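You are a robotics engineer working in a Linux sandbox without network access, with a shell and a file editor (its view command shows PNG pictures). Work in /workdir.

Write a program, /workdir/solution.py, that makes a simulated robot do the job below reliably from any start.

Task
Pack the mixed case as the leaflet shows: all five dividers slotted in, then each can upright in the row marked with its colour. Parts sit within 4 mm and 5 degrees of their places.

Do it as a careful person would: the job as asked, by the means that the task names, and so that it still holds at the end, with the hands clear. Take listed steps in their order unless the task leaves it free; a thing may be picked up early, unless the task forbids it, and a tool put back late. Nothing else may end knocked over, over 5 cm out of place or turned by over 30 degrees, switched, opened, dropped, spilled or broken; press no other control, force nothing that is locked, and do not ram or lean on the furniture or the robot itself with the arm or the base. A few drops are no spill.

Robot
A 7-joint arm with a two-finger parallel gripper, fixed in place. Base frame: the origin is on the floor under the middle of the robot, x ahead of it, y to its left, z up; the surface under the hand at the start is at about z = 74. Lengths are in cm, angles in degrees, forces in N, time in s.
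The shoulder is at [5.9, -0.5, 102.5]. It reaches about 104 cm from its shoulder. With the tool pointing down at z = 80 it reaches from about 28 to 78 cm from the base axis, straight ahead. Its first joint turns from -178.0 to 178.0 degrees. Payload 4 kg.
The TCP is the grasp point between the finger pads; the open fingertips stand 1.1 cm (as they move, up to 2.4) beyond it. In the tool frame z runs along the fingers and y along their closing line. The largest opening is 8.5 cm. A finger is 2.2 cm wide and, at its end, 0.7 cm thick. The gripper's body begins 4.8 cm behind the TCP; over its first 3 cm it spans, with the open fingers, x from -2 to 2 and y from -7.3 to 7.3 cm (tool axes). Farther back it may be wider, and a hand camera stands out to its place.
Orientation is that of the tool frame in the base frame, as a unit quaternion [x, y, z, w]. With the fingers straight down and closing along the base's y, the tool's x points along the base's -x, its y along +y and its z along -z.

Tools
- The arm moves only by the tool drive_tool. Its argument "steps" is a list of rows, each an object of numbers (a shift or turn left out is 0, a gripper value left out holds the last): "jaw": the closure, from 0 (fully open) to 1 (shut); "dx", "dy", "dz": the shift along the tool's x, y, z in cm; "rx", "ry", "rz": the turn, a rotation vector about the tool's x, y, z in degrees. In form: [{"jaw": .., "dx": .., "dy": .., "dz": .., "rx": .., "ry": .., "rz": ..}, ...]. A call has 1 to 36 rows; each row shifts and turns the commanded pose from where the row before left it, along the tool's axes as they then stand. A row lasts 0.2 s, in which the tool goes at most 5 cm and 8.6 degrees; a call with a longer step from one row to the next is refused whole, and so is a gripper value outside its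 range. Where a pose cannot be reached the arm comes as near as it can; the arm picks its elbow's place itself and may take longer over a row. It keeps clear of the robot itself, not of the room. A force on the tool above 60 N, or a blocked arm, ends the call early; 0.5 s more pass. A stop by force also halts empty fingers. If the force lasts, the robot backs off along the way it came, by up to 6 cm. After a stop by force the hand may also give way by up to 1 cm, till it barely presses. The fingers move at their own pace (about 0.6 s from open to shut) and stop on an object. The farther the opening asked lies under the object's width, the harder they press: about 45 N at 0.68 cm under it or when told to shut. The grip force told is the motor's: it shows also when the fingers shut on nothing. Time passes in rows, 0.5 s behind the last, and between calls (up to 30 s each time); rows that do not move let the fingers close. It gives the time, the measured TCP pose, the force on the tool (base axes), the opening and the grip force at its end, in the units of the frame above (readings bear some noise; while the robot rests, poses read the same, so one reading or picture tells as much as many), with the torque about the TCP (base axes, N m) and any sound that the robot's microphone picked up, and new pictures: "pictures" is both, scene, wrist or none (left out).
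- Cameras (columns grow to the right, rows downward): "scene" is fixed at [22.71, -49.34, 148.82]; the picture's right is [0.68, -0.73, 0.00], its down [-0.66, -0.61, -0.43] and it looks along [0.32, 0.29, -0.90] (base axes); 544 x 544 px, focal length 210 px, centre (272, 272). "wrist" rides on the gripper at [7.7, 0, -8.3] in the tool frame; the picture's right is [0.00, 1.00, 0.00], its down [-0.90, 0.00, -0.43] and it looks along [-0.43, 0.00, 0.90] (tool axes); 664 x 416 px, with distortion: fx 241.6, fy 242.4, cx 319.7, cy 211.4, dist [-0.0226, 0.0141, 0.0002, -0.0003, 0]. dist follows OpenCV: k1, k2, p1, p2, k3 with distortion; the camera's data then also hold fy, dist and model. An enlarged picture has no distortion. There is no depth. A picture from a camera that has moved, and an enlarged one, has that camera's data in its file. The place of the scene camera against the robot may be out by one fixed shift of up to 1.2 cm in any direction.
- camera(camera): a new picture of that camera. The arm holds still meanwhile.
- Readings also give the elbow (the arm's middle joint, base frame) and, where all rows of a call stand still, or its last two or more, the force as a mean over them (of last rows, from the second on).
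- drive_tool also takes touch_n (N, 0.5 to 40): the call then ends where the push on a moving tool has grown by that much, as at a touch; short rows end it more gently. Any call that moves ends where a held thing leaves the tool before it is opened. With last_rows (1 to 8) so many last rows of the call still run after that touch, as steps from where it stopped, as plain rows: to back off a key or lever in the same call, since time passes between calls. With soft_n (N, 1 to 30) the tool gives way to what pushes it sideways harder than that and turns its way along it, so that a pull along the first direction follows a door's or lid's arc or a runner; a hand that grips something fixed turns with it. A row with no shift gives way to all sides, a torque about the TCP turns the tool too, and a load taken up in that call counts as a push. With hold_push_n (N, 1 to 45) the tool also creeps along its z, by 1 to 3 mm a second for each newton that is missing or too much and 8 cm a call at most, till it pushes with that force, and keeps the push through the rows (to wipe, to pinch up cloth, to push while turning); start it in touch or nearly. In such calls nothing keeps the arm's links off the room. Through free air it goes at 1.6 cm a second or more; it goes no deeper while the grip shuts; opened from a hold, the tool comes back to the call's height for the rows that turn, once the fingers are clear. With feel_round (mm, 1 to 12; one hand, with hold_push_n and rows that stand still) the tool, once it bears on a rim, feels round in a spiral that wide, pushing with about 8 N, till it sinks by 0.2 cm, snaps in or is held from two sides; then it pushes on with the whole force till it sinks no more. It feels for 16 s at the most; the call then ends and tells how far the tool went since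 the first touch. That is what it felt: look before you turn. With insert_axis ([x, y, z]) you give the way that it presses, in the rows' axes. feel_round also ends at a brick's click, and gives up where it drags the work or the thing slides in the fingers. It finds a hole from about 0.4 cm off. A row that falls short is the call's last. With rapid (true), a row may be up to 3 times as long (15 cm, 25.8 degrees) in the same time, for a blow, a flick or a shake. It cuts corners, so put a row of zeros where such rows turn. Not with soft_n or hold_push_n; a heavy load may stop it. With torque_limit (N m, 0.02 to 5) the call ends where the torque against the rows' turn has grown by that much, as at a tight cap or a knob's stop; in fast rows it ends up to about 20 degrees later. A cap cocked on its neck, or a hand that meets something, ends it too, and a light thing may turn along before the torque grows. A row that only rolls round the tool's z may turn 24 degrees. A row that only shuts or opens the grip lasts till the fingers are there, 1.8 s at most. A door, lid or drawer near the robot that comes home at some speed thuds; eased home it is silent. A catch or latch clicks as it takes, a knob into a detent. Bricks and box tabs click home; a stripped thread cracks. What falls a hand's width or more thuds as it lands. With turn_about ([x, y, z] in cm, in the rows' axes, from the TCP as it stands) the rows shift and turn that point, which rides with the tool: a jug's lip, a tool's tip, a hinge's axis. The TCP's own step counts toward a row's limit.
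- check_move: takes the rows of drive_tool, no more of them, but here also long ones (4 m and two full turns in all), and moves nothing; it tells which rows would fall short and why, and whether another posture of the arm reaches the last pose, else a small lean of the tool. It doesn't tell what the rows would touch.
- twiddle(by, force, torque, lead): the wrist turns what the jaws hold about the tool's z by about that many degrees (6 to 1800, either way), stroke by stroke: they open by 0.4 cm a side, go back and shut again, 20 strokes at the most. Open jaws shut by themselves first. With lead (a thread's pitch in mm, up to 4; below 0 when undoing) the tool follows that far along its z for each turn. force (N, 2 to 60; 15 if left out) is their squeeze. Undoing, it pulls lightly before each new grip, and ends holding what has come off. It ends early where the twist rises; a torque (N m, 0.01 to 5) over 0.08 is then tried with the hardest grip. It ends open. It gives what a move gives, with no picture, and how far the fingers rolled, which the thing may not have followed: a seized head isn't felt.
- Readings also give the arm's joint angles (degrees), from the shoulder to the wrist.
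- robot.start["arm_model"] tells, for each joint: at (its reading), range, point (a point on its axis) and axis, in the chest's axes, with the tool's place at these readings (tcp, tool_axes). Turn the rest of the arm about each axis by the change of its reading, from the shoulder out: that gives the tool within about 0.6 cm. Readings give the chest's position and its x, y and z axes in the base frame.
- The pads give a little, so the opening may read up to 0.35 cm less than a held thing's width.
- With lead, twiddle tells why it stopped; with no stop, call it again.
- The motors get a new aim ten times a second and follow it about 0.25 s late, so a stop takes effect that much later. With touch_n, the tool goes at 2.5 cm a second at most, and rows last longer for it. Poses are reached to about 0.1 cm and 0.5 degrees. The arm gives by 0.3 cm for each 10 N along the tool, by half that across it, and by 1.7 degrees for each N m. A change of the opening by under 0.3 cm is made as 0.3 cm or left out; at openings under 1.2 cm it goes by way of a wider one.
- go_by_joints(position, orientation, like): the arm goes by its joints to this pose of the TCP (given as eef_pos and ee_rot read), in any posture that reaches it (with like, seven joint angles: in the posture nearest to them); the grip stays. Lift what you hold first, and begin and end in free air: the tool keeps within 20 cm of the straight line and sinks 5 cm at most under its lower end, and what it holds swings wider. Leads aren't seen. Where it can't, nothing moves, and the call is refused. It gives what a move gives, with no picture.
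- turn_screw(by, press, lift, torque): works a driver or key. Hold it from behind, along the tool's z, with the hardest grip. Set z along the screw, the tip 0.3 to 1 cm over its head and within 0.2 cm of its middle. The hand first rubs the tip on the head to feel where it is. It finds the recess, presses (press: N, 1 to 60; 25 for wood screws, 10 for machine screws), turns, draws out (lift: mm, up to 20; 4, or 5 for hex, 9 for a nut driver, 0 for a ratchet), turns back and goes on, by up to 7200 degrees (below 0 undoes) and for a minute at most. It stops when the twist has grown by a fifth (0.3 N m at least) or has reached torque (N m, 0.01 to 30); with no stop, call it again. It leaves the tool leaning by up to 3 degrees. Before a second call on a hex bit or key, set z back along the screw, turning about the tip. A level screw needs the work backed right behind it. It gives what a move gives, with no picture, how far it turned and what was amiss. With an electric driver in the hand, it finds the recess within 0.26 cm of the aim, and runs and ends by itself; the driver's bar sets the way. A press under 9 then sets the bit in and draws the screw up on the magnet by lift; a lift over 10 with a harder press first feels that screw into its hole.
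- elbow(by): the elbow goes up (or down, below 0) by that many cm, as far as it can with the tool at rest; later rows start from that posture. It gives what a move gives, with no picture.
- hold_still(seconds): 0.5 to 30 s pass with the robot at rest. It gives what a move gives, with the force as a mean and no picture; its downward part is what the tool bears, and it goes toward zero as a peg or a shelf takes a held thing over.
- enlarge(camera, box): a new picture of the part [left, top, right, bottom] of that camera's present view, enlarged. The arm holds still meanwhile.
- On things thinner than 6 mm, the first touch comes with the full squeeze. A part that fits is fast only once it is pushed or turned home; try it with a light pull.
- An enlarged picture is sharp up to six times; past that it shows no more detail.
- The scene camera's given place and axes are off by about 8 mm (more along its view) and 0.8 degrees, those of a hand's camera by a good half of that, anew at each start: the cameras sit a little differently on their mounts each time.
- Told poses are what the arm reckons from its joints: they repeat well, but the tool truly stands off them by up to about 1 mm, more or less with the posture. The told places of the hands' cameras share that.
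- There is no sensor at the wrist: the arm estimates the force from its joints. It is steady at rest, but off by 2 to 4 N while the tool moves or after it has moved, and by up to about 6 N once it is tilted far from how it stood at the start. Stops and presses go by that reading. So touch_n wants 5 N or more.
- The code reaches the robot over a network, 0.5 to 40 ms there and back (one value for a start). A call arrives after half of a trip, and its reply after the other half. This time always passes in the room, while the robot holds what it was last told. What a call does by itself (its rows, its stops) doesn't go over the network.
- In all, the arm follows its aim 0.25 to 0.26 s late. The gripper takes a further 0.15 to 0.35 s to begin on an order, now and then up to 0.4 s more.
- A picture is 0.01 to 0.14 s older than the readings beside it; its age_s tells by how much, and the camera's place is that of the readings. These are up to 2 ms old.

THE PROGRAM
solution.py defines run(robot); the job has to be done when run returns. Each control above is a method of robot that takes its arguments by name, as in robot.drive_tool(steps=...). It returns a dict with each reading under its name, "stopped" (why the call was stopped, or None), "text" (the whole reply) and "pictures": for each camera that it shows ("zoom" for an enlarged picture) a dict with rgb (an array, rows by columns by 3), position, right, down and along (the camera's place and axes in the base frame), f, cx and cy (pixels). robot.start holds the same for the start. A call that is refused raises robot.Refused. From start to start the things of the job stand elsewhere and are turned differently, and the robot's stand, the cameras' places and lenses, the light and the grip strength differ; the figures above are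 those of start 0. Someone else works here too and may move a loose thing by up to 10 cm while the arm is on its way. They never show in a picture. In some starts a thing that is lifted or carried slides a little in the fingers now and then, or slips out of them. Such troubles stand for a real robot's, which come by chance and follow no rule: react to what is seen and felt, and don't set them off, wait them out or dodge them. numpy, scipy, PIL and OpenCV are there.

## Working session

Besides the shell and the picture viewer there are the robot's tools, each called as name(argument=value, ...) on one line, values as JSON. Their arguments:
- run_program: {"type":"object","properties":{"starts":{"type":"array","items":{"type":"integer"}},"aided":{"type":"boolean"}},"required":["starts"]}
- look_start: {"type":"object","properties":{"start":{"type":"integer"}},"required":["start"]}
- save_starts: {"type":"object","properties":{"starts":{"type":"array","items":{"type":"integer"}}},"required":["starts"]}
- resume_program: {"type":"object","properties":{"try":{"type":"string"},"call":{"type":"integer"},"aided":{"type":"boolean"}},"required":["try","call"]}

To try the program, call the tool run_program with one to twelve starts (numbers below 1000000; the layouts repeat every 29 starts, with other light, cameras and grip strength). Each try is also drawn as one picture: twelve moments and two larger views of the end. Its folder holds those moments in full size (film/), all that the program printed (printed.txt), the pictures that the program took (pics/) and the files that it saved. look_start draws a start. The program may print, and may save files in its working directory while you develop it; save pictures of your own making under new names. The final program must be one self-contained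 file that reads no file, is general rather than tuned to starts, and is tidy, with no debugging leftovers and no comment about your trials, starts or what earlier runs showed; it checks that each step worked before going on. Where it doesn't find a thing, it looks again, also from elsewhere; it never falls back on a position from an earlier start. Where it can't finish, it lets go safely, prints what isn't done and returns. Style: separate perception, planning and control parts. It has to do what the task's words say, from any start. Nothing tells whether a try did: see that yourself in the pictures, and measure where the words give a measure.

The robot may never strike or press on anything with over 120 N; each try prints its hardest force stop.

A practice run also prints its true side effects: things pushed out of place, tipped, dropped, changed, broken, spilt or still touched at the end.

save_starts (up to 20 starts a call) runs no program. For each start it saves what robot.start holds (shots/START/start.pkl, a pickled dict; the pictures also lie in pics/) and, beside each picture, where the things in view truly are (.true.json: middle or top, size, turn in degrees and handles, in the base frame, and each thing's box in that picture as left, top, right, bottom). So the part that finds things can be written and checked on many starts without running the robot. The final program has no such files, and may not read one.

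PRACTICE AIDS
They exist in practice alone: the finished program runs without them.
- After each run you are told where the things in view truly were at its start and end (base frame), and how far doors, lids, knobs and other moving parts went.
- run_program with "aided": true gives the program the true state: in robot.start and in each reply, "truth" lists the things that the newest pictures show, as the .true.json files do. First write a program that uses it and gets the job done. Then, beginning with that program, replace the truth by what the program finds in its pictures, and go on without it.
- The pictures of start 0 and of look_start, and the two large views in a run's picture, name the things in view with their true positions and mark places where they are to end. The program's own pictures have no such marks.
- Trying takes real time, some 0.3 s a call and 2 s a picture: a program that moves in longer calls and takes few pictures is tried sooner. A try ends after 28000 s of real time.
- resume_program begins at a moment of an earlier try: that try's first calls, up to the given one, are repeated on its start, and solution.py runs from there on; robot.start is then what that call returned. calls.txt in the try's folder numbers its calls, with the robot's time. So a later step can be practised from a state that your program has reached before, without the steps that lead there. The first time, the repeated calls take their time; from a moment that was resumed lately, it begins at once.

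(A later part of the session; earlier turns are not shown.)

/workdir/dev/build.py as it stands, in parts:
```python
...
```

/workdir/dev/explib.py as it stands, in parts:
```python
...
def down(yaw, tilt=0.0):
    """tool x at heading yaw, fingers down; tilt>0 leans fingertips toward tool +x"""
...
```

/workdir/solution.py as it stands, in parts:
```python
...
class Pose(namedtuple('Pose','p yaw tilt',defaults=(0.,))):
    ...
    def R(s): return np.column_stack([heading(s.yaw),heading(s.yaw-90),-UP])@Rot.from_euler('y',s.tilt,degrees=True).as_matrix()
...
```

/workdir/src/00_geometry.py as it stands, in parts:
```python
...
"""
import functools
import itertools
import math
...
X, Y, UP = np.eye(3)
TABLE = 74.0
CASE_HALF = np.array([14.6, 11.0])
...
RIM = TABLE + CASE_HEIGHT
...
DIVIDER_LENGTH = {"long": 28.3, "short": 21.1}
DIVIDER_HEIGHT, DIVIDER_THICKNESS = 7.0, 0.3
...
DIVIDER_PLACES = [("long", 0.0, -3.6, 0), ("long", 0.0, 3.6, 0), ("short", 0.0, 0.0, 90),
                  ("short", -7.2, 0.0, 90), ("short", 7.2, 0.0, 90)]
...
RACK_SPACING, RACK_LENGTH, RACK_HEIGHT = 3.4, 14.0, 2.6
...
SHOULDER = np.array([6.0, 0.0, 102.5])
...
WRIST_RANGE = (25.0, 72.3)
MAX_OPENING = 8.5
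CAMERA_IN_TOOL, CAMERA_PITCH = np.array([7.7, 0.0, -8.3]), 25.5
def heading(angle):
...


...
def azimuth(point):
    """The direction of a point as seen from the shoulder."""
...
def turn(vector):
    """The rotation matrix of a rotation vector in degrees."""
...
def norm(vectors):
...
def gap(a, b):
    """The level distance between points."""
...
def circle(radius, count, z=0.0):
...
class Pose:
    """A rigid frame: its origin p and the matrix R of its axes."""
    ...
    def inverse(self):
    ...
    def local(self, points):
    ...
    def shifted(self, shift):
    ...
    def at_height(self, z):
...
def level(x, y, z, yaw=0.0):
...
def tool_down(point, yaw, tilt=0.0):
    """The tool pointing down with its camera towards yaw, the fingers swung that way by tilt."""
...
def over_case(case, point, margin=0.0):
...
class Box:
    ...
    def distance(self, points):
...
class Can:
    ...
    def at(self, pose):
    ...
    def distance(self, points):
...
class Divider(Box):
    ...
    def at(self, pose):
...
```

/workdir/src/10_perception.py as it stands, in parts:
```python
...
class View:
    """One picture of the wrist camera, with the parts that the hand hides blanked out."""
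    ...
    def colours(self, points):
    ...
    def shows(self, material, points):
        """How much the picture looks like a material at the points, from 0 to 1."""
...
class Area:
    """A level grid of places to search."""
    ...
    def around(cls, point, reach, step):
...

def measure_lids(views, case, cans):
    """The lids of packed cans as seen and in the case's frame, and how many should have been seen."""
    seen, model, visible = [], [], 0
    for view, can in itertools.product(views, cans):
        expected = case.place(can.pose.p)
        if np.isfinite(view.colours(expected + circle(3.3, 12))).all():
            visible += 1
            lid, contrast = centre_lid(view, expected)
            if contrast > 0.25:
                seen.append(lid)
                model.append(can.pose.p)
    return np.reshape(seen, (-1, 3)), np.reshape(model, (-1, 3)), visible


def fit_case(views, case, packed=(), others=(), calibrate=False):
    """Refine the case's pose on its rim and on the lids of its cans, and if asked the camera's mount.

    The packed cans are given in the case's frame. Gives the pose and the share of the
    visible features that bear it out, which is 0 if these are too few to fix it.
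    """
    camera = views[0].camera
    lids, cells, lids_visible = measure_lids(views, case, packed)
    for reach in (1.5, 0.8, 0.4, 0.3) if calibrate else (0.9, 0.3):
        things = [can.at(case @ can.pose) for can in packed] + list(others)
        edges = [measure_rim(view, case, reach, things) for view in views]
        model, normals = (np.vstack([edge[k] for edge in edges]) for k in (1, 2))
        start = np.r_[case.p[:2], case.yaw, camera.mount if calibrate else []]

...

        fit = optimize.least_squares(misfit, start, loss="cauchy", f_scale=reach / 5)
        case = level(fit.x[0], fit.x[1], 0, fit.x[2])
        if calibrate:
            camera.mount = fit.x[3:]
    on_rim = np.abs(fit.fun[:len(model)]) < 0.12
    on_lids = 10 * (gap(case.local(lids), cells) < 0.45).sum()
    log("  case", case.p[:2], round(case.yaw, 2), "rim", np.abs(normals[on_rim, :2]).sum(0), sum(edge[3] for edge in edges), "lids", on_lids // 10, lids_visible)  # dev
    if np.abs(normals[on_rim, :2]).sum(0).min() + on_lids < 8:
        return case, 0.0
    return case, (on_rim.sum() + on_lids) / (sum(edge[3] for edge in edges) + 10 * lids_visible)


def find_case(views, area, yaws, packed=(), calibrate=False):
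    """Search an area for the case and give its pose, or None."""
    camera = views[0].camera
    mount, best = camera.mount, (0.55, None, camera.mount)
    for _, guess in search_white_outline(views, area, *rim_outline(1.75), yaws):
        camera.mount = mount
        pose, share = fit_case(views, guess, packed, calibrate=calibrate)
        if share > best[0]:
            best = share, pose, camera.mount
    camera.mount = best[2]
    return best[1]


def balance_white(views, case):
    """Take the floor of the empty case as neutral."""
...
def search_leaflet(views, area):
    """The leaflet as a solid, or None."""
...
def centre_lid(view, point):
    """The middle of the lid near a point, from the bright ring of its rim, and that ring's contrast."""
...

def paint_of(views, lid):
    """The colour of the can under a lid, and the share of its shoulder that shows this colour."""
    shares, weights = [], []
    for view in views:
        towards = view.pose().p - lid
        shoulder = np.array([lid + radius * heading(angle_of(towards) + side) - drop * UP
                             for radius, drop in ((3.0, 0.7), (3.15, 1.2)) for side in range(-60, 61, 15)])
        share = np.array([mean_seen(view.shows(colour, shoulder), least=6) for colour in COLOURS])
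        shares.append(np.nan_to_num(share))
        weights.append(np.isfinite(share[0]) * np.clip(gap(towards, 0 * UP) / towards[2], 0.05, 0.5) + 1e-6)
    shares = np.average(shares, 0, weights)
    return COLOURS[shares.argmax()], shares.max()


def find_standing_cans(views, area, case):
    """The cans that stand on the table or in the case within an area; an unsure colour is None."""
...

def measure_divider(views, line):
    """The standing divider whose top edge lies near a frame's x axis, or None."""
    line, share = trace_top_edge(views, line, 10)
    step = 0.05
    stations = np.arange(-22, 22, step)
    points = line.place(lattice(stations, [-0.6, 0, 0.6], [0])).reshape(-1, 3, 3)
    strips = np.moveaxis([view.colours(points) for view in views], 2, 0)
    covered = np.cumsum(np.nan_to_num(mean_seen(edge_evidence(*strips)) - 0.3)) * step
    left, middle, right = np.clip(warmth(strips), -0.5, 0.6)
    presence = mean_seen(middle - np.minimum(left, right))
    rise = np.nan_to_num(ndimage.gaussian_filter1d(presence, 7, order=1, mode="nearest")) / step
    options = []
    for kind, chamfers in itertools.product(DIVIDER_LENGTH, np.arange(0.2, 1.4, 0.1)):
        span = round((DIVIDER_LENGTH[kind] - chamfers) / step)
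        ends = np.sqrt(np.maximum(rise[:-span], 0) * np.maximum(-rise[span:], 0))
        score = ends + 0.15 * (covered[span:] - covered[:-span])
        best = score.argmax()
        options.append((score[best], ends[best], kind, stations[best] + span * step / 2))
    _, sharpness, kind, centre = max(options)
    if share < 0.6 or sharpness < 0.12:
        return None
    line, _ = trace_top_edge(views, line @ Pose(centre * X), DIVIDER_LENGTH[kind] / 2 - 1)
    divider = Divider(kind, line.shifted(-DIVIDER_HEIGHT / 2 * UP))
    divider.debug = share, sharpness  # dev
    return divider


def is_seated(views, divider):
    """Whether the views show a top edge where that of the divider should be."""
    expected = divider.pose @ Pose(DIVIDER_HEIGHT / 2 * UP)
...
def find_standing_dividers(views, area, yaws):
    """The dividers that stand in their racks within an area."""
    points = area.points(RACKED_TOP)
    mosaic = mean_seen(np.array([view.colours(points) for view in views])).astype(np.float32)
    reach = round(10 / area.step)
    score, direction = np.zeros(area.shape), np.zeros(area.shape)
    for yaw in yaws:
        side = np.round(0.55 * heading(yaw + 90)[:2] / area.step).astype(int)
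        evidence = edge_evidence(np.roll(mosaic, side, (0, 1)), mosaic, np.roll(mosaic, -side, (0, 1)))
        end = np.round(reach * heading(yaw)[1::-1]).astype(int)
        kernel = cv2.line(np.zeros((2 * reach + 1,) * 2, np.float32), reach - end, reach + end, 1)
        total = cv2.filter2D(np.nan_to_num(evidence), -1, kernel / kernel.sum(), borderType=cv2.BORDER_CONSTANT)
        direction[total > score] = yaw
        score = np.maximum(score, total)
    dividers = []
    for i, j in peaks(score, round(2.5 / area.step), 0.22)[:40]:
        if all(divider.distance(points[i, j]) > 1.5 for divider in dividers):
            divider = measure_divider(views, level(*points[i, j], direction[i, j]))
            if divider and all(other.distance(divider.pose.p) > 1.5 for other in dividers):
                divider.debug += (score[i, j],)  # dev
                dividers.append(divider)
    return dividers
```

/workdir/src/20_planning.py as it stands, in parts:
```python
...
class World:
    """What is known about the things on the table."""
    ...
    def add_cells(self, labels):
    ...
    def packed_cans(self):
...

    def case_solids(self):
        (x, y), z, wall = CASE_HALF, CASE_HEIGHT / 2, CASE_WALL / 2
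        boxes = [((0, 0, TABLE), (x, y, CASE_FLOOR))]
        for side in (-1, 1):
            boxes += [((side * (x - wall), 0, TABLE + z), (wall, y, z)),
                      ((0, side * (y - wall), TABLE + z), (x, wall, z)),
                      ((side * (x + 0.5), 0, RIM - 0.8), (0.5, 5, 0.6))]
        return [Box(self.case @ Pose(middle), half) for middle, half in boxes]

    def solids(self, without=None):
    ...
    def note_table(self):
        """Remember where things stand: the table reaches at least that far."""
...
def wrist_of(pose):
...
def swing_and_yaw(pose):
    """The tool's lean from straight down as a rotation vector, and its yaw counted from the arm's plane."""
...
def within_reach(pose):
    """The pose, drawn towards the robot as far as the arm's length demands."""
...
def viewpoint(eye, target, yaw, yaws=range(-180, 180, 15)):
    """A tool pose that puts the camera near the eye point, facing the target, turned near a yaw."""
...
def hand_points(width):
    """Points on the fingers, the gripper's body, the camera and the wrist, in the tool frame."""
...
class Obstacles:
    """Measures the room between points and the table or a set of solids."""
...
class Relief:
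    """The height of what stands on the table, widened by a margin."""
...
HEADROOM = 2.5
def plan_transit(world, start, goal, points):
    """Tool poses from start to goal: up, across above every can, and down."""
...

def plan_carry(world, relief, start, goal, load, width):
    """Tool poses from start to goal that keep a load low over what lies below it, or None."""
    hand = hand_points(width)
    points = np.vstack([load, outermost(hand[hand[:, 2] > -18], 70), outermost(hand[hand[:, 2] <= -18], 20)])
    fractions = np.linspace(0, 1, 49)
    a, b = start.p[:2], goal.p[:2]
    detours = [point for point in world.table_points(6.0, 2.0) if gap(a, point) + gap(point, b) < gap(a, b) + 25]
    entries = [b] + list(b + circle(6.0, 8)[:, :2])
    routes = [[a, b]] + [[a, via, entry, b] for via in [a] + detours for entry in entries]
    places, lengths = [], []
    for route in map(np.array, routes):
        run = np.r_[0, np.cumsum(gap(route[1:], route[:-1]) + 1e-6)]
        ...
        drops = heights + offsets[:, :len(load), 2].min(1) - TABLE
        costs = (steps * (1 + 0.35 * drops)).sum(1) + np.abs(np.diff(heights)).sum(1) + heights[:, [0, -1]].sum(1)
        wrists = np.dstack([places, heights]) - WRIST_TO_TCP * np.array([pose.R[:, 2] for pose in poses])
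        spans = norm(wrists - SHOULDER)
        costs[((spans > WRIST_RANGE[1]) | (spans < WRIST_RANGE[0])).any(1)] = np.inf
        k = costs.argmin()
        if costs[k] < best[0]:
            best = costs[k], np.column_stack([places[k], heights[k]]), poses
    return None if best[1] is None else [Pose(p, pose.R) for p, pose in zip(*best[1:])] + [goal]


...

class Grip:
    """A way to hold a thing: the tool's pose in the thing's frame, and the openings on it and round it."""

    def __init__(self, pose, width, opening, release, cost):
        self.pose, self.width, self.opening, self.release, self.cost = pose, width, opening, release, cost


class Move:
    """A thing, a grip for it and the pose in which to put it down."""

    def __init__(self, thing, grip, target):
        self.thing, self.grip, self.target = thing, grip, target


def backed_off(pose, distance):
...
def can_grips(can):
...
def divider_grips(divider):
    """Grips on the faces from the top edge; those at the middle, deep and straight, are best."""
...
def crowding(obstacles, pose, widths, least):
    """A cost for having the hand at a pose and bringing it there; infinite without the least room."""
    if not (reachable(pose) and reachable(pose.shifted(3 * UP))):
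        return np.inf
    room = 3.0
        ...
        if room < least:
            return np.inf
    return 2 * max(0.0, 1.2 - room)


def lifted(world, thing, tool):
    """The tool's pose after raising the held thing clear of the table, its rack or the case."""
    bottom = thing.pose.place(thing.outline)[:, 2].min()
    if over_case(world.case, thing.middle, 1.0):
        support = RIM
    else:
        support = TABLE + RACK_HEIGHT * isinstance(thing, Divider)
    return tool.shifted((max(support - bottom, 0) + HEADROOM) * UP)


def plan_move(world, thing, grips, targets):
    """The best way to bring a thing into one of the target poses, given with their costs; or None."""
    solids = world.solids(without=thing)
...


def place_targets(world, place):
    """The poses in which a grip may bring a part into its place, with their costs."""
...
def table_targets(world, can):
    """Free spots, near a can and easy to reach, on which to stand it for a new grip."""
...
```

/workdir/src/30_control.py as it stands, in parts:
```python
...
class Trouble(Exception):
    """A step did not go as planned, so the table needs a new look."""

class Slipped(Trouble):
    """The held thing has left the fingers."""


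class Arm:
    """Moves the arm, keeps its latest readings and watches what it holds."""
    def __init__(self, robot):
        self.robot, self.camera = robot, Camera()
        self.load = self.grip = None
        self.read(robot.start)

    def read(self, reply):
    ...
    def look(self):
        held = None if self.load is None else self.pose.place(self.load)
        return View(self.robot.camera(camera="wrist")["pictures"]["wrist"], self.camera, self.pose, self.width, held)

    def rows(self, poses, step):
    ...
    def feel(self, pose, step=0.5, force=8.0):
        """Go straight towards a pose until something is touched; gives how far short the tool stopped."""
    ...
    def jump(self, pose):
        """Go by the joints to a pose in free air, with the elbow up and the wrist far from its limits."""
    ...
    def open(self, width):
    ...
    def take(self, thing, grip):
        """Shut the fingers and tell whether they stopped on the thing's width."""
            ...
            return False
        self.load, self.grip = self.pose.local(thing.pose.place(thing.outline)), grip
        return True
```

```bash
cd /workdir; python3 - <<'EOF'
import re
p='src/10_perception.py'; s=open(p).read()
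s=s.replace('''def measure_divider(views, line):
    """The standing divider whose top edge lies near a frame's x axis, or None."""''','''def measure_divider(views, line, least_sharpness):
    """The standing divider whose top edge lies near a frame's x axis and ends sharply enough, or None."""''')
s=s.replace("if share < 0.6 or sharpness < 0.12:","if share < 0.6 or sharpness < least_sharpness:")
s=s.replace("divider = measure_divider(views, level(*points[i, j], direction[i, j]))","divider = measure_divider(views, level(*points[i, j], direction[i, j]), 0.05)")
s=s.replace('''def measure_lids(views, case, cans):
    """The lids of packed cans as seen and in the case's frame, and how many should have been seen."""
    seen, model, visible = [], [], 0
    for view, can in itertools.product(views, cans):
        expected = case.place(can.pose.p)
        if np.isfinite(view.colours(expected + circle(3.3, 12))).all():
            visible += 1
            lid, contrast = centre_lid(view, expected)
            if contrast > 0.25:''','''def measure_lids(views, case, cans):
    """The lids of packed cans as seen and in the case's frame, and how many should have been seen."""
    seen, model, visible = [], [], 0
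    for view, can in itertools.product(views, cans):
        expected = case.place(can.pose.p)
        if lid_in_view(view, expected):
            visible += 1
            lid, contrast = centre_lid(view, expected)
            if contrast > 0.22:''')
s=s.replace('''def paint_of(views, lid):''','''def lid_in_view(view, point):
    """Whether a lid at a point would show whole, and from near and steeply enough to be made out."""
    sight = view.pose().p - point
    return norm(sight) < min(42, 1.55 * sight[2]) and np.isfinite(view.colours(point + circle(3.3, 12))).all()


def paint_of(views, lid):''')
s=s.replace('''    The packed cans are given in the case's frame. Gives the pose and the share of the
    visible features that bear it out, which is 0 if these are too few to fix it.
''','''    The packed cans are given in the case's frame. Gives the pose, the share of the visible
    features that bear it out, and whether these are enough to fix it.
''')
s=s.replace('''    if np.abs(normals[on_rim, :2]).sum(0).min() + on_lids < 8:
        return case, 0.0
    return case, (on_rim.sum() + on_lids) / (sum(edge[3] for edge in edges) + 10 * lids_visible)
''','''    share = (on_rim.sum() + on_lids + 3) / (sum(edge[3] for edge in edges) + 10 * lids_visible + 3)
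    return case, share, np.abs(normals[on_rim, :2]).sum(0).min() + on_lids >= 8
''')
s=s.replace('''        pose, share = fit_case(views, guess, packed, calibrate=calibrate)
        if share > best[0]:''','''        pose, share, fixed = fit_case(views, guess, packed, calibrate=calibrate)
        if fixed and share > best[0]:''')
open(p,'w').write(s)

p='src/30_control.py'; s=open(p).read()
s=s.replace('''        self.load = self.grip = None
        self.read(robot.start)
''','''        self.held = self.grip = None
        self.read(robot.start)

    @property
    def load(self):
        """The outline of what the fingers hold, in the tool frame."""
        return self.grip.pose.local(self.held.outline) if self.held else np.zeros((0, 3))

    def carried(self):
        """The held thing where it now is."""
        return self.held.at(self.pose @ self.grip.pose.inverse())
''')
s=s.replace('''        held = None if self.load is None else self.pose.place(self.load)
        return View(self.robot.camera(camera="wrist")["pictures"]["wrist"], self.camera, self.pose, self.width, held)
''','''        picture = self.robot.camera(camera="wrist")["pictures"]["wrist"]
        return View(picture, self.camera, self.pose, self.width, self.pose.place(self.load))
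''')
s=s.replace("self.load = self.grip = None","self.held = self.grip = None")
s=s.replace('''                self.held = self.grip = None
                raise Slipped("it slipped out of the fingers")''','''                name, self.held, self.grip = self.held.name, None, None
                raise Trouble(f"the {name} slipped out of the fingers")''')
s=s.replace('''class Slipped(Trouble):
    """The held thing has left the fingers."""


''','')
s=s.replace('''        self.load, self.grip = self.pose.local(thing.pose.place(thing.outline)), grip
        return True''','''        error = (thing.pose @ grip.pose).inverse() @ self.pose
        between_pads = Pose(error.p * [1, 0, 1], turn(Rotation.from_matrix(error.R).as_rotvec(degrees=True) * Y))
        self.held, self.grip = thing, dataclasses.replace(grip, pose=grip.pose @ between_pads)
        return True''')
open(p,'w').write(s)

p='src/20_planning.py'; s=open(p).read()
s=s.replace('''class Grip:
    """A way to hold a thing: the tool's pose in the thing's frame, and the openings on it and round it."""

    def __init__(self, pose, width, opening, release, cost):
        self.pose, self.width, self.opening, self.release, self.cost = pose, width, opening, release, cost


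class Move:
    """A thing, a grip for it and the pose in which to put it down."""

    def __init__(self, thing, grip, target):
        self.thing, self.grip, self.target = thing, grip, target
''','''@dataclasses.dataclass
class Grip:
    """A way to hold a thing: the tool's pose in the thing's frame, and the openings on it and round it."""
    pose: Pose
    width: float
    opening: float
    release: float
    cost: float


@dataclasses.dataclass
class Move:
    """A thing, a grip for it and the pose in which to put it down."""
    thing: object
    grip: Grip
    target: Pose
''')
s=s.replace('''    options = []
    for cost, grip in sorted(picks, key=lambda pick: pick[0]):
        if cost == np.inf or (len(options) >= 12 and cost > sorted(o[0] for o in options)[11]):
            break
        pick = thing.pose @ grip.pose
        for target, extra in targets(grip):
            put = target @ grip.pose
            swivel = abs(swing_and_yaw(put)[1] - swing_and_yaw(pick)[1])
            total = cost + extra + 0.003 * swivel + crowding(obstacles, put, (grip.release, grip.width), 0.3)
            if total < np.inf:
                options.append((total, grip, target))
    for _, grip, target in sorted(options, key=lambda option: option[0])[:12]:
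        start = lifted(world, thing, thing.pose @ grip.pose)
        goal = lifted(world, thing.at(target), target @ grip.pose)
        if plan_carry(world, relief, start, goal, grip.pose.local(thing.outline), grip.width):
            return Move(thing, grip, target)
    return None
''','''    best = np.inf, None
    for cost, grip in sorted(picks, key=lambda pick: pick[0]):
        if cost >= best[0] - 0.3:
            break
        extra, target = choose_target(obstacles, thing.pose @ grip.pose, grip, targets)
        if cost + extra < best[0] and plan_carry(world, relief, thing, grip, target):
            best = cost + extra, Move(thing, grip, target)
    return best[1]
''')
s=s.replace('''def plan_move(world, thing, grips, targets):''','''def choose_target(obstacles, tool, grip, targets):
    """The least cost at which a grip can put its thing into one of the target poses, and that pose."""
    best = np.inf, None
    options = [(cost + 0.003 * abs(swing_and_yaw(target @ grip.pose)[1] - swing_and_yaw(tool)[1]), target)
               for target, cost in targets(grip)]
    for cost, target in sorted(options, key=lambda option: option[0]):
        if cost < best[0]:
            cost += crowding(obstacles, target @ grip.pose, (grip.release, grip.width), 0.3)
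            best = (cost, target) if cost < best[0] else best
    return best


def plan_move(world, thing, grips, targets):''')
s=s.replace('''def lifted(world, thing, tool):
    """The tool's pose after raising the held thing clear of the table, its rack or the case."""
    bottom = thing.pose.place(thing.outline)[:, 2].min()
    if over_case(world.case, thing.middle, 1.0):
        support = RIM
    else:
        support = TABLE + RACK_HEIGHT * isinstance(thing, Divider)
    return tool.shifted((max(support - bottom, 0) + HEADROOM) * UP)


''','')
s=s.replace('''def plan_carry(world, relief, start, goal, load, width):
    """Tool poses from start to goal that keep a load low over what lies below it, or None."""
    hand = hand_points(width)
''','''def lifted(world, thing, grip):
    """The tool's pose with the held thing raised clear of the table, its rack or the case."""
    bottom = thing.pose.place(thing.outline)[:, 2].min()
    if over_case(world.case, thing.middle, 1.0):
        support = RIM
    else:
        support = TABLE + RACK_HEIGHT * isinstance(thing, Divider)
    return (thing.pose @ grip.pose).shifted(max(support + HEADROOM - bottom, 0) * UP)


def plan_carry(world, relief, thing, grip, target):
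    """Tool poses that bring a thing over a target pose and keep it low on the way, or None."""
    start, goal = lifted(world, thing, grip), lifted(world, thing.at(target), grip)
    load, hand = grip.pose.local(thing.outline), hand_points(grip.width)
''')
s=s.replace("return None if best[1] is None else [Pose(p, pose.R) for p, pose in zip(*best[1:])] + [goal]","return None if best[1] is None else [Pose(p, pose.R) for p, pose in zip(*best[1:])]")
s=s.replace('''    return 2 * max(0.0, 1.2 - room)
''','''    stretch = norm(wrist_of(pose) + 10 * UP - SHOULDER) - WRIST_RANGE[1]
    return 2 * max(0.0, 1.2 - room) + 0.4 * max(0.0, stretch)
''')
open(p,'w').write(s)
p='src/00_geometry.py'; s=open(p).read()
s=s.replace("import functools\n","import dataclasses\nimport functools\n")
open(p,'w').write(s)
EOF
cat > src/40_job.py <<'EOF'


# =============================================================================
# The job
# =============================================================================

SWEEP = (-80, -57, -34, -11, 12, 35, 58)
STAND_OFF = 9.0


class Scout:
    """Takes the camera to viewpoints and keeps the world up to date with what it shows."""

    def __init__(self, arm, world):
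        self.arm, self.world = arm, world

    def travel(self, goal):
        points = np.vstack([hand_points(MAX_OPENING), self.arm.load])
        self.arm.move(plan_transit(self.world, self.arm.pose, goal, points))

    def views_from(self, poses):
        views = []
        for pose in filter(None, poses):
            self.travel(pose)
            views.append(self.arm.look())
        return views

    def sweep(self, radius):
        """Views of the whole table."""
        arm = self.arm
        poses = [within_reach(tool_down(SHOULDER * [1, 1, 0] + radius * heading(angle) + 120 * UP, angle + 90, 10))
                 for angle in SWEEP]
        if not arm.held:
            arm.move([within_reach(arm.pose.at_height(max(arm.pose.p[2], 112)))])
            arm.open(MAX_OPENING)
            arm.jump(poses[0])
        return self.views_from(poses)

    def view_case(self, stances):
        """Views of the case from above, for pairs of a turn from the arm's plane and a tilt."""
        middle, poses = self.world.case.p, []
        for change, tilt in stances:
            yaw = azimuth(middle) + change
            axes = tool_down(middle, yaw, tilt).R
            eye = middle + 116 * UP + (5 - tilt / 4.5) * heading(yaw)
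            poses.append(within_reach(Pose(eye - axes @ CAMERA_IN_TOOL, axes)))
        return self.views_from(poses)

    def survey(self):
        """Find everything anew."""
        world, first = self.world, self.world.case is None
        views = []
        for radius in (50, 38, 60):
            views += self.sweep(radius)
            if self.find_case(views):
                break
        else:
            raise Trouble("the case is not to be seen")
        views += self.view_case([(120, 10), (50, 0), (0, 25), (-60, 0), (-120, 20)])
        world.case = fit_case(views, world.case, world.packed_cans(), calibrate=first)[0]
        if first:
            balance_white(views[-5:], world.case)
        world.leaflet = world.leaflet or search_leaflet(views, Area((55, -40), (95, 40), 0.5))
        self.take_stock(views)
        log("survey", world.case.p[:2], round(world.case.yaw, 2), self.arm.camera.mount, world.leaflet and world.leaflet.pose.p, [(thing.name, thing.pose.p[:2]) for thing in world.loose], [int(place.done) for place in world.places])  # dev

    def find_case(self, views):
        world = self.world
        if world.case:
            pose, share, fixed = fit_case(views, world.case, world.packed_cans())
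            if not fixed or share < 0.55:
                pose = find_case(views, Area.around(world.case.p, 15, 0.5), world.case.yaw + np.arange(-60, 61, 2),
                                 world.packed_cans())
        else:
            pose = find_case(views, Area((22, -45), (78, 45), 0.5), np.arange(0, 180, 2), calibrate=True)
        world.case = pose or world.case
        return pose is not None

    def take_stock(self, views):
        """Sort the cans and dividers that the views show into packed and loose ones."""
        world = self.world
        cans = find_standing_cans(views, Area((18, -88), (98, 72), 0.2), world.case)
        cans_inside = any(over_case(world.case, can.pose.p) for can in cans)
        for place in world.places:
            thing = place.thing(world.case)
            if isinstance(thing, Can):
                there = [can for can in cans if gap(can.pose.p, thing.pose.p) < 0.7
                         and (can.colour == thing.colour or (can.colour is None and place.done))]
                place.done = bool(there)
                cans = [can for can in cans if can not in there]
            elif not cans_inside:
                place.done = is_seated(views[-5:], thing)
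        dividers = []
        if world.wanted(Divider):
            dividers = [divider for divider in
                        find_standing_dividers(views, Area((20, -60), (80, 55), 0.2), np.arange(0, 180, 2))
                        if not over_case(world.case, divider.middle, 1.0)]
        world.loose = cans + dividers
        world.note_racks()
        world.note_table()

    def read_labels(self):
        """Look at the long walls from outside and lay out the cells by the colours marked there."""
        world, views = self.world, []
        for shift, out, side in itertools.product((0, -10, 10), (16, 24), (-1, 1)):
            wall = world.case.place([0, side * CASE_HALF[1], RIM])
            eye = world.case.place([shift, side * (CASE_HALF[1] + out), 108])
            views += self.views_from([viewpoint(eye, wall, azimuth(eye))])
            labels = read_labels(views, world.case, world.loose) if views else None
            if labels:
                log("labels", labels, len(views))  # dev
                return world.add_cells(labels)
        raise Trouble("the marks on the case are not to be made out")

    def check_scene(self, view):
        """Make sure that the standing cans which the view should show are still in their places."""
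        for can in self.world.loose:
            if isinstance(can, Can) and can.standing and lid_in_view(view, can.pose.p):
                if centre_lid(view, can.pose.p)[1] < 0.14:
                    raise Trouble(f"a {can.name} is no longer where it was")

    def check_case(self, view):
        """Make sure that the case has not moved."""
        world = self.world
        pose, share, _ = fit_case([view], world.case, world.packed_cans(), world.loose)
        note("hover_case", pose=pose, share=share)  # dev
        if share < 0.45 or gap(pose.p, world.case.p) > 0.7:
            raise Trouble("the case is no longer where it was")

    def measure_can(self, can):
        view = self.arm.look()
        lid, contrast = centre_lid(view, can.pose.p)
        if contrast < 0.25:
            raise Trouble(f"the {can.name} is no longer where it was")
        can.pose = Pose(lid, can.pose.R)
        self.check_scene(view)

    def measure_divider(self, divider):
        edge = divider.pose @ Pose(DIVIDER_HEIGHT / 2 * UP)
        views = self.views_from([viewpoint(edge.p + 28 * UP, edge.p, edge.yaw, (0, 180))])
        found = measure_divider(views, edge, 0.25) if views else None
        if not found or found.kind != divider.kind:
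            raise Trouble(f"the {divider.name} is no longer where it was")
        divider.pose = found.pose
        self.check_scene(views[0])

    def confirm(self, place):
        """Look from above whether a part sits in its place, and measure the case again."""
        world = self.world
        views = self.view_case([(0, 25)])
        pose, share, fixed = fit_case(views, world.case, world.packed_cans(), world.loose)
        note("high_case", pose=pose, share=share)  # dev
        if share < 0.55 or not fixed:
            raise Trouble("the case is no longer where it was")
        world.case = pose
        thing = place.thing(pose)
        if isinstance(thing, Can):
            lid, contrast = centre_lid(views[0], thing.pose.p)
            log("  lid", lid - thing.pose.p, round(contrast, 2))  # dev
            place.done = contrast > 0.2 and gap(lid, thing.pose.p) < 0.55
        else:
            place.done = is_seated(views, thing)
        if not place.done:
            raise Trouble(f"the {thing.name} does not sit in its place")
        self.check_scene(views[0])


class Packer:
    """Fills the places of the case one after the other."""

    def __init__(self, robot):
        self.arm, self.world = Arm(robot), World()
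        self.scout = Scout(self.arm, self.world)

    def work(self):
        world, troubles, surveyed = self.world, 0, False
        while True:
            try:
                if not surveyed:
                    self.scout.survey()
                    surveyed = True
                place = next((place for place in world.places if not place.done), None)
                if place:
                    self.fill(place)
                elif len(world.places) == len(DIVIDER_PLACES):
                    self.scout.read_labels()
                else:
                    return
            except Trouble as trouble:
                print(f"Looking again: {trouble}.")
                troubles, surveyed = troubles + 1, False
                if troubles > 4:
                    raise

    def fill(self, place):
        """Bring a part into a place, or a step nearer to it."""
        world, arm = self.world, self.arm
        log("FILL", place.part.name, place.part.pose.p[:2])  # dev
        targets = place_targets(world, place)
        if arm.held:
            target = choose_target(Obstacles(world.solids()), arm.pose, arm.grip, targets)[1]
            into_case = target is not None and arm.held.name == place.part.name
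            if not into_case:
                target = choose_target(Obstacles(world.solids()), arm.pose, arm.grip, table_targets(world, arm.held))[1]
        else:
            move, into_case = self.choose(place, targets)
            self.pick(move)
            target = move.target
        self.carry(target)
        if into_case:
            self.scout.check_case(arm.look())
            self.put(target)
            self.scout.confirm(place)
        else:
            thing = arm.held.at(target)
            self.put(target)
            world.loose.append(thing)

    def choose(self, place, targets):
        """The next move for a place, and whether it ends there."""
        world = self.world
        things = [thing for thing in world.loose if thing.name == place.part.name]
        if isinstance(place.part, Divider):
            things.sort(key=lambda thing: gap(thing.middle, world.case.p))
        else:
            things.sort(key=lambda thing: -gap(thing.middle, SHOULDER))
        for thing in things:
            if isinstance(thing, Divider):
                self.scout.measure_divider(thing)
            move = plan_move(world, thing, divider_grips(thing) if isinstance(thing, Divider) else can_grips(thing), targets)
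            if move:
                return move, True
        for thing in things:
            if isinstance(thing, Can):
                move = plan_move(world, thing, can_grips(thing), table_targets(world, thing))
                if move:
                    return move, False
        raise Trouble(f"no {place.part.name} can be taken")

    def pick(self, move):
        arm, thing, grip = self.arm, move.thing, move.grip
        log(" pick", thing.name, thing.pose.p, "grip", grip.pose.p, round(grip.cost, 2), "tool", swing_and_yaw(thing.pose @ grip.pose), "->", move.target.p, swing_and_yaw(move.target @ grip.pose))  # dev
        arm.open(grip.opening)
        stand_off = within_reach(backed_off(thing.pose @ grip.pose, STAND_OFF))
        self.scout.travel(stand_off)
        if isinstance(thing, Can):
            self.scout.measure_can(thing)
        goal = thing.pose @ grip.pose
        note("pick", thing=thing.name, pose=thing.pose)  # dev
        arm.move([within_reach(backed_off(goal, 6.0))])
        if arm.feel(goal) > 0.5 or not arm.take(thing, grip):
            arm.open(grip.opening)
            arm.move([stand_off])
            raise Trouble(f"the {thing.name} was not where the fingers went")
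        self.world.loose.remove(thing)

    def carry(self, target):
        arm, world = self.arm, self.world
        path = plan_carry(world, Relief(world.solids(), 1.5), arm.carried(), arm.grip, target)
        if not path:
            raise Trouble(f"there is no way for the {arm.held.name}")
        rise = path[0].p[2] - arm.pose.p[2]
        arm.move([arm.pose.shifted(min(rise, 3.0) * UP)], step=1.2)
        arm.move(path, step=2.4)

    def put(self, target):
        arm = self.arm
        goal, grip = target @ arm.grip.pose, arm.grip
        arm.move([goal.at_height(arm.pose.p[2])])
        note("put", thing=arm.held.name, pose=target)  # dev
        arm.feel(goal.shifted(-1.0 * UP))
        height = arm.pose.p[2] - goal.p[2]
        log(" SEAT", round(height, 2))  # dev
        if height > 4.5:
            arm.move([goal.at_height(arm.pose.p[2] + 3)])
            raise Trouble(f"the {arm.held.name} does not go in")
        arm.open(grip.release)
        arm.move([backed_off(arm.pose, 5.0)], step=1.5)
        arm.move([within_reach(backed_off(arm.pose, STAND_OFF - 5.0))])


def run(robot):
    Packer(robot).work()
EOF
python3 - <<'EOF'
p='/workdir/src/20_planning.py'; s=open(p).read()
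s=s.replace('''    def case_solids(self):''','''    def wanted(self, kind):
        return [place.part for place in self.places if not place.done and isinstance(place.part, kind)]

    def note_racks(self):
        """Put a rack under each kind of standing divider that has none yet."""
        for kind in DIVIDER_LENGTH:
            poses = [thing.pose for thing in self.loose if thing.name == f"{kind} divider" and thing.standing]
            if poses and (kind not in self.racks or self.racks[kind].distance(poses[0].at_height(TABLE).p) > 0):
                middle = Pose(np.mean([pose.p for pose in poses], 0), poses[0].R).at_height(TABLE)
                self.racks[kind] = Box(middle, [RACK_LENGTH / 2, RACK_SPACING * len(poses) / 2, RACK_HEIGHT])

    def case_solids(self):''')
open(p,'w').write(s)
EOF
cat > dev/logger.py <<'EOF'
# ---- practice logging (not part of the final program) ----
import json as _json, time as _time, traceback as _tb, sys as _sys
np.set_printoptions(suppress=True, linewidth=250, precision=2)
_DATA = []; _N = [0]; _PICS = [0]; _LAST = {}
_print = print
def log(*a):
    with open('log.txt', 'a') as f: _print(f'{_N[0]:3d}', *a, file=f)
def print(*a):
    log('PRINT', *a); _print(*a)
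def _plain(v):
    if isinstance(v, Pose): return dict(p=v.p.tolist(), R=v.R.tolist())
    if isinstance(v, np.ndarray): return v.tolist()
    if isinstance(v, np.generic): return v.item()
    return str(v)
def note(tag, **k): _DATA.append(dict(note=tag, n=_N[0], **k))
HOOKS = []
class _Spy:
    def __init__(s, robot): s.r = robot; s.start = robot.start; s.Refused = robot.Refused; s.keep('start', robot.start)
    def keep(s, call, r):
        for k in ('t', 'eef_pos', 'ee_rot', 'width', 'force', 'ft_torque', 'gripper_force', 'joint angles'):
            if k in r: _LAST[k] = r[k]
        f = _sys._getframe(2); names = []
        while f and len(names) < 7: names.append(f.f_code.co_name); f = f.f_back
        d = dict(n=_N[0], call=call, by=names, stopped=r.get('stopped'), **_LAST)
        if 'wrist' in (r.get('pictures') or {}): d['pic'] = _PICS[0]; _PICS[0] += 1; d['truth'] = r.get('truth')
        if 'sound' in r.get('text', '') or 'thud' in r.get('text', ''): log('SOUND', [l for l in r['text'].splitlines() if 'sound' in l or 'thud' in l])
        _DATA.append(d)
    def __getattr__(s, name):
        def call(**k):
            for h in HOOKS: k = h(s, name, k) or k
            r = getattr(s.r, name)(**k); _N[0] += 1; s.keep(name, r); return r
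        return call
_run = run
def run(robot):
    t0 = _time.process_time()
    try: _run(_Spy(robot))
    except Exception: log(_tb.format_exc()); _print(_tb.format_exc()[-600:])
    finally:
        log('END', _LAST.get('t'), 'cpu', round(_time.process_time() - t0), 'pics', _PICS[0])
        _json.dump(_DATA, open('data.json', 'w'), default=_plain)
EOF
python3 dev/build.py dev && python3 -c "import solution" && python3 -m pyflakes solution.py 2>&1 | head
```

```text
python3.13: No module named pyflakes
```

run_program(starts=[0,2], aided=true)

```text
start 0: the program ran to its end; ended at 375 s after 239 calls; force stops 0; side effects: none; picture: runs/011_start0/film.png
truly, at the start (base frame, cm): can case middle [45.8, -11.0, 77.9], turned -88.0 degrees; long divider middle [42.7, 12.1, 78.3], turned -2.0 degrees; long divider middle [42.6, 8.7, 78.3], turned -2.0 degrees; short divider middle [46.0, -31.6, 78.3], turned 4.0 degrees; short divider middle [46.3, -35.0, 78.3], turned 4.0 degrees; short divider middle [46.5, -38.4, 78.3], turned 4.0 degrees; pale ale can middle [42.1, 32.5, 81.8], turned -33.0 degrees; pale ale can middle [66.2, 19.3, 81.8], turned 133.0 degrees; pale ale can middle [55.0, 44.0, 81.8], turned 104.0 degrees; lager can middle [32.7, 20.7, 81.8], turned -129.0 degrees; lager can middle [53.8, 23.2, 81.8], turned -99.0 degrees; lager can middle [64.1, 1.2, 81.8], turned -39.0 degrees; red ale can middle [38.7, -49.2, 81.8], turned -92.0 degrees; red ale can middle [51.4, -47.4, 81.8], turned 177.0 degrees; red ale can middle [72.2, -50.4, 81.8], turned -111.0 degrees; stout can middle [36.1, -63.7, 81.8], turned -2.0 degrees
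truly, at the end (base frame, cm): can case middle [46.0, -11.1, 77.9], turned -88.0 degrees; long divider middle [42.4, -11.1, 77.9], turned -88.0 degrees; long divider middle [49.6, -11.0, 77.9], turned -88.0 degrees; short divider middle [46.0, -11.0, 77.9], turned 2.0 degrees; short divider middle [46.3, -18.2, 77.9], turned 2.0 degrees; short divider middle [45.8, -3.8, 77.9], turned 2.0 degrees; pale ale can middle [49.5, -18.9, 89.2], turned 73.0 degrees; pale ale can middle [45.6, -0.3, 82.2], turned 134.0 degrees; pale ale can middle [53.0, 0.0, 82.2], turned 61.0 degrees; lager can middle [32.7, 20.7, 81.8], turned -129.0 degrees; lager can middle [53.8, 23.2, 81.8], turned -99.0 degrees; lager can middle [64.1, 1.2, 81.8], turned -39.0 degrees; red ale can middle [38.7, -49.2, 81.8], turned -92.0 degrees; red ale can middle [51.4, -47.4, 81.8], turned 177.0 degrees; red ale can middle [72.2, -50.4, 81.8], turned -111.0 degrees; stout can middle [36.1, -63.7, 81.8], turned -2.0 degrees
Looking again: the orange can does not go in.
Looking again: the orange can slipped out of the fingers.
Looking again: no orange can can be taken.
Looking again: no orange can can be taken.
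Looking again: no orange can can be taken.
Traceback (most recent call last):
  File "solution.py", line 1482, in run
    try: _run(_Spy(robot))
         ~~~~^^^^^^^^^^^^^
  File "solution.py", line 1444, in run
    Packer(robot).work()
    ~~~~~~~~~~~~~~~~~~^^
  File "solution.py", line 1345, in work
    self.fill(place)
    ~~~~~~~~~^^^^^^^
  File "solution.py", line 1367, in fill
    move, into_case = self.choose(place, targets)
                      ~~~~~~~~~~~^^^^^^^^^^^^^^^^
  File "solution.py", line 1399, in choose
    raise Trouble(f"no {place.part.name} can be taken")
<run_path>.Trouble: no orange can can be taken

start 2: the program ran to its end; ended at 218 s after 141 calls; force stops 0; side effects: none; picture: runs/011_start2/film.png
truly, at the start (base frame, cm): can case middle [47.4, -12.0, 77.9], turned -91.0 degrees; long divider middle [57.0, 13.1, 78.3], turned 5.0 degrees; long divider middle [57.3, 9.7, 78.3], turned 5.0 degrees; short divider middle [45.2, -33.1, 78.3], turned -1.0 degrees; short divider middle [45.1, -36.5, 78.3], turned -1.0 degrees; short divider middle [45.1, -39.9, 78.3], turned -1.0 degrees; pale ale can middle [50.9, 35.6, 81.8], turned -105.0 degrees; pale ale can middle [38.0, 35.6, 81.8], turned 60.0 degrees; pale ale can middle [69.8, 24.2, 81.8], turned -95.0 degrees; lager can middle [38.8, 23.6, 81.8], turned -39.0 degrees; lager can middle [58.8, 21.3, 81.8], turned -113.0 degrees; lager can middle [65.5, -12.3, 81.8], turned 155.0 degrees; red ale can middle [39.0, -49.0, 81.8], turned -70.0 degrees; red ale can middle [49.1, -47.4, 81.8], turned -108.0 degrees; red ale can middle [70.0, -24.2, 81.8], turned 151.0 degrees; stout can middle [38.6, -62.8, 81.8], turned 161.0 degrees
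truly, at the end (base frame, cm): can case middle [47.4, -12.0, 77.9], turned -91.0 degrees; long divider middle [57.0, 13.1, 78.3], turned 5.0 degrees; long divider middle [57.3, 9.7, 78.3], turned 5.0 degrees; short divider middle [45.2, -33.1, 78.3], turned -1.0 degrees; short divider middle [45.1, -36.5, 78.3], turned -1.0 degrees; short divider middle [45.1, -39.9, 78.3], turned -1.0 degrees; pale ale can middle [50.9, 35.6, 81.8], turned -105.0 degrees; pale ale can middle [38.0, 35.6, 81.8], turned 60.0 degrees; pale ale can middle [69.8, 24.2, 81.8], turned -95.0 degrees; lager can middle [38.8, 23.6, 81.8], turned -39.0 degrees; lager can middle [58.8, 21.3, 81.8], turned -113.0 degrees; lager can middle [65.5, -12.3, 81.8], turned 155.0 degrees; red ale can middle [39.0, -49.0, 81.8], turned -70.0 degrees; red ale can middle [49.1, -47.4, 81.8], turned -108.0 degrees; red ale can middle [70.0, -24.2, 81.8], turned 151.0 degrees; stout can middle [38.6, -62.8, 81.8], turned 161.0 degrees
Looking again: the long divider is no longer where it was.
Looking again: the long divider is no longer where it was.
Looking again: the long divider is no longer where it was.
Looking again: the long divider is no longer where it was.
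Looking again: the long divider is no longer where it was.
n.py", line 1444, in run
    Packer(robot).work()
    ~~~~~~~~~~~~~~~~~~^^
  File "solution.py", line 1345, in work
    self.fill(place)
    ~~~~~~~~~^^^^^^^
  File "solution.py", line 1367, in fill
    move, into_case = self.choose(place, targets)
                      ~~~~~~~~~~~^^^^^^^^^^^^^^^^
  File "solution.py", line 1390, in choose
    self.scout.measure_divider(thing)
    ~~~~~~~~~~~~~~~~~~~~~~~~~~^^^^^^^
  File "solution.py", line 1304, in measure_divider
    raise Trouble(f"the {divider.name} is no longer where it was")
<run_path>.Trouble: the long divider is no longer where it was
```

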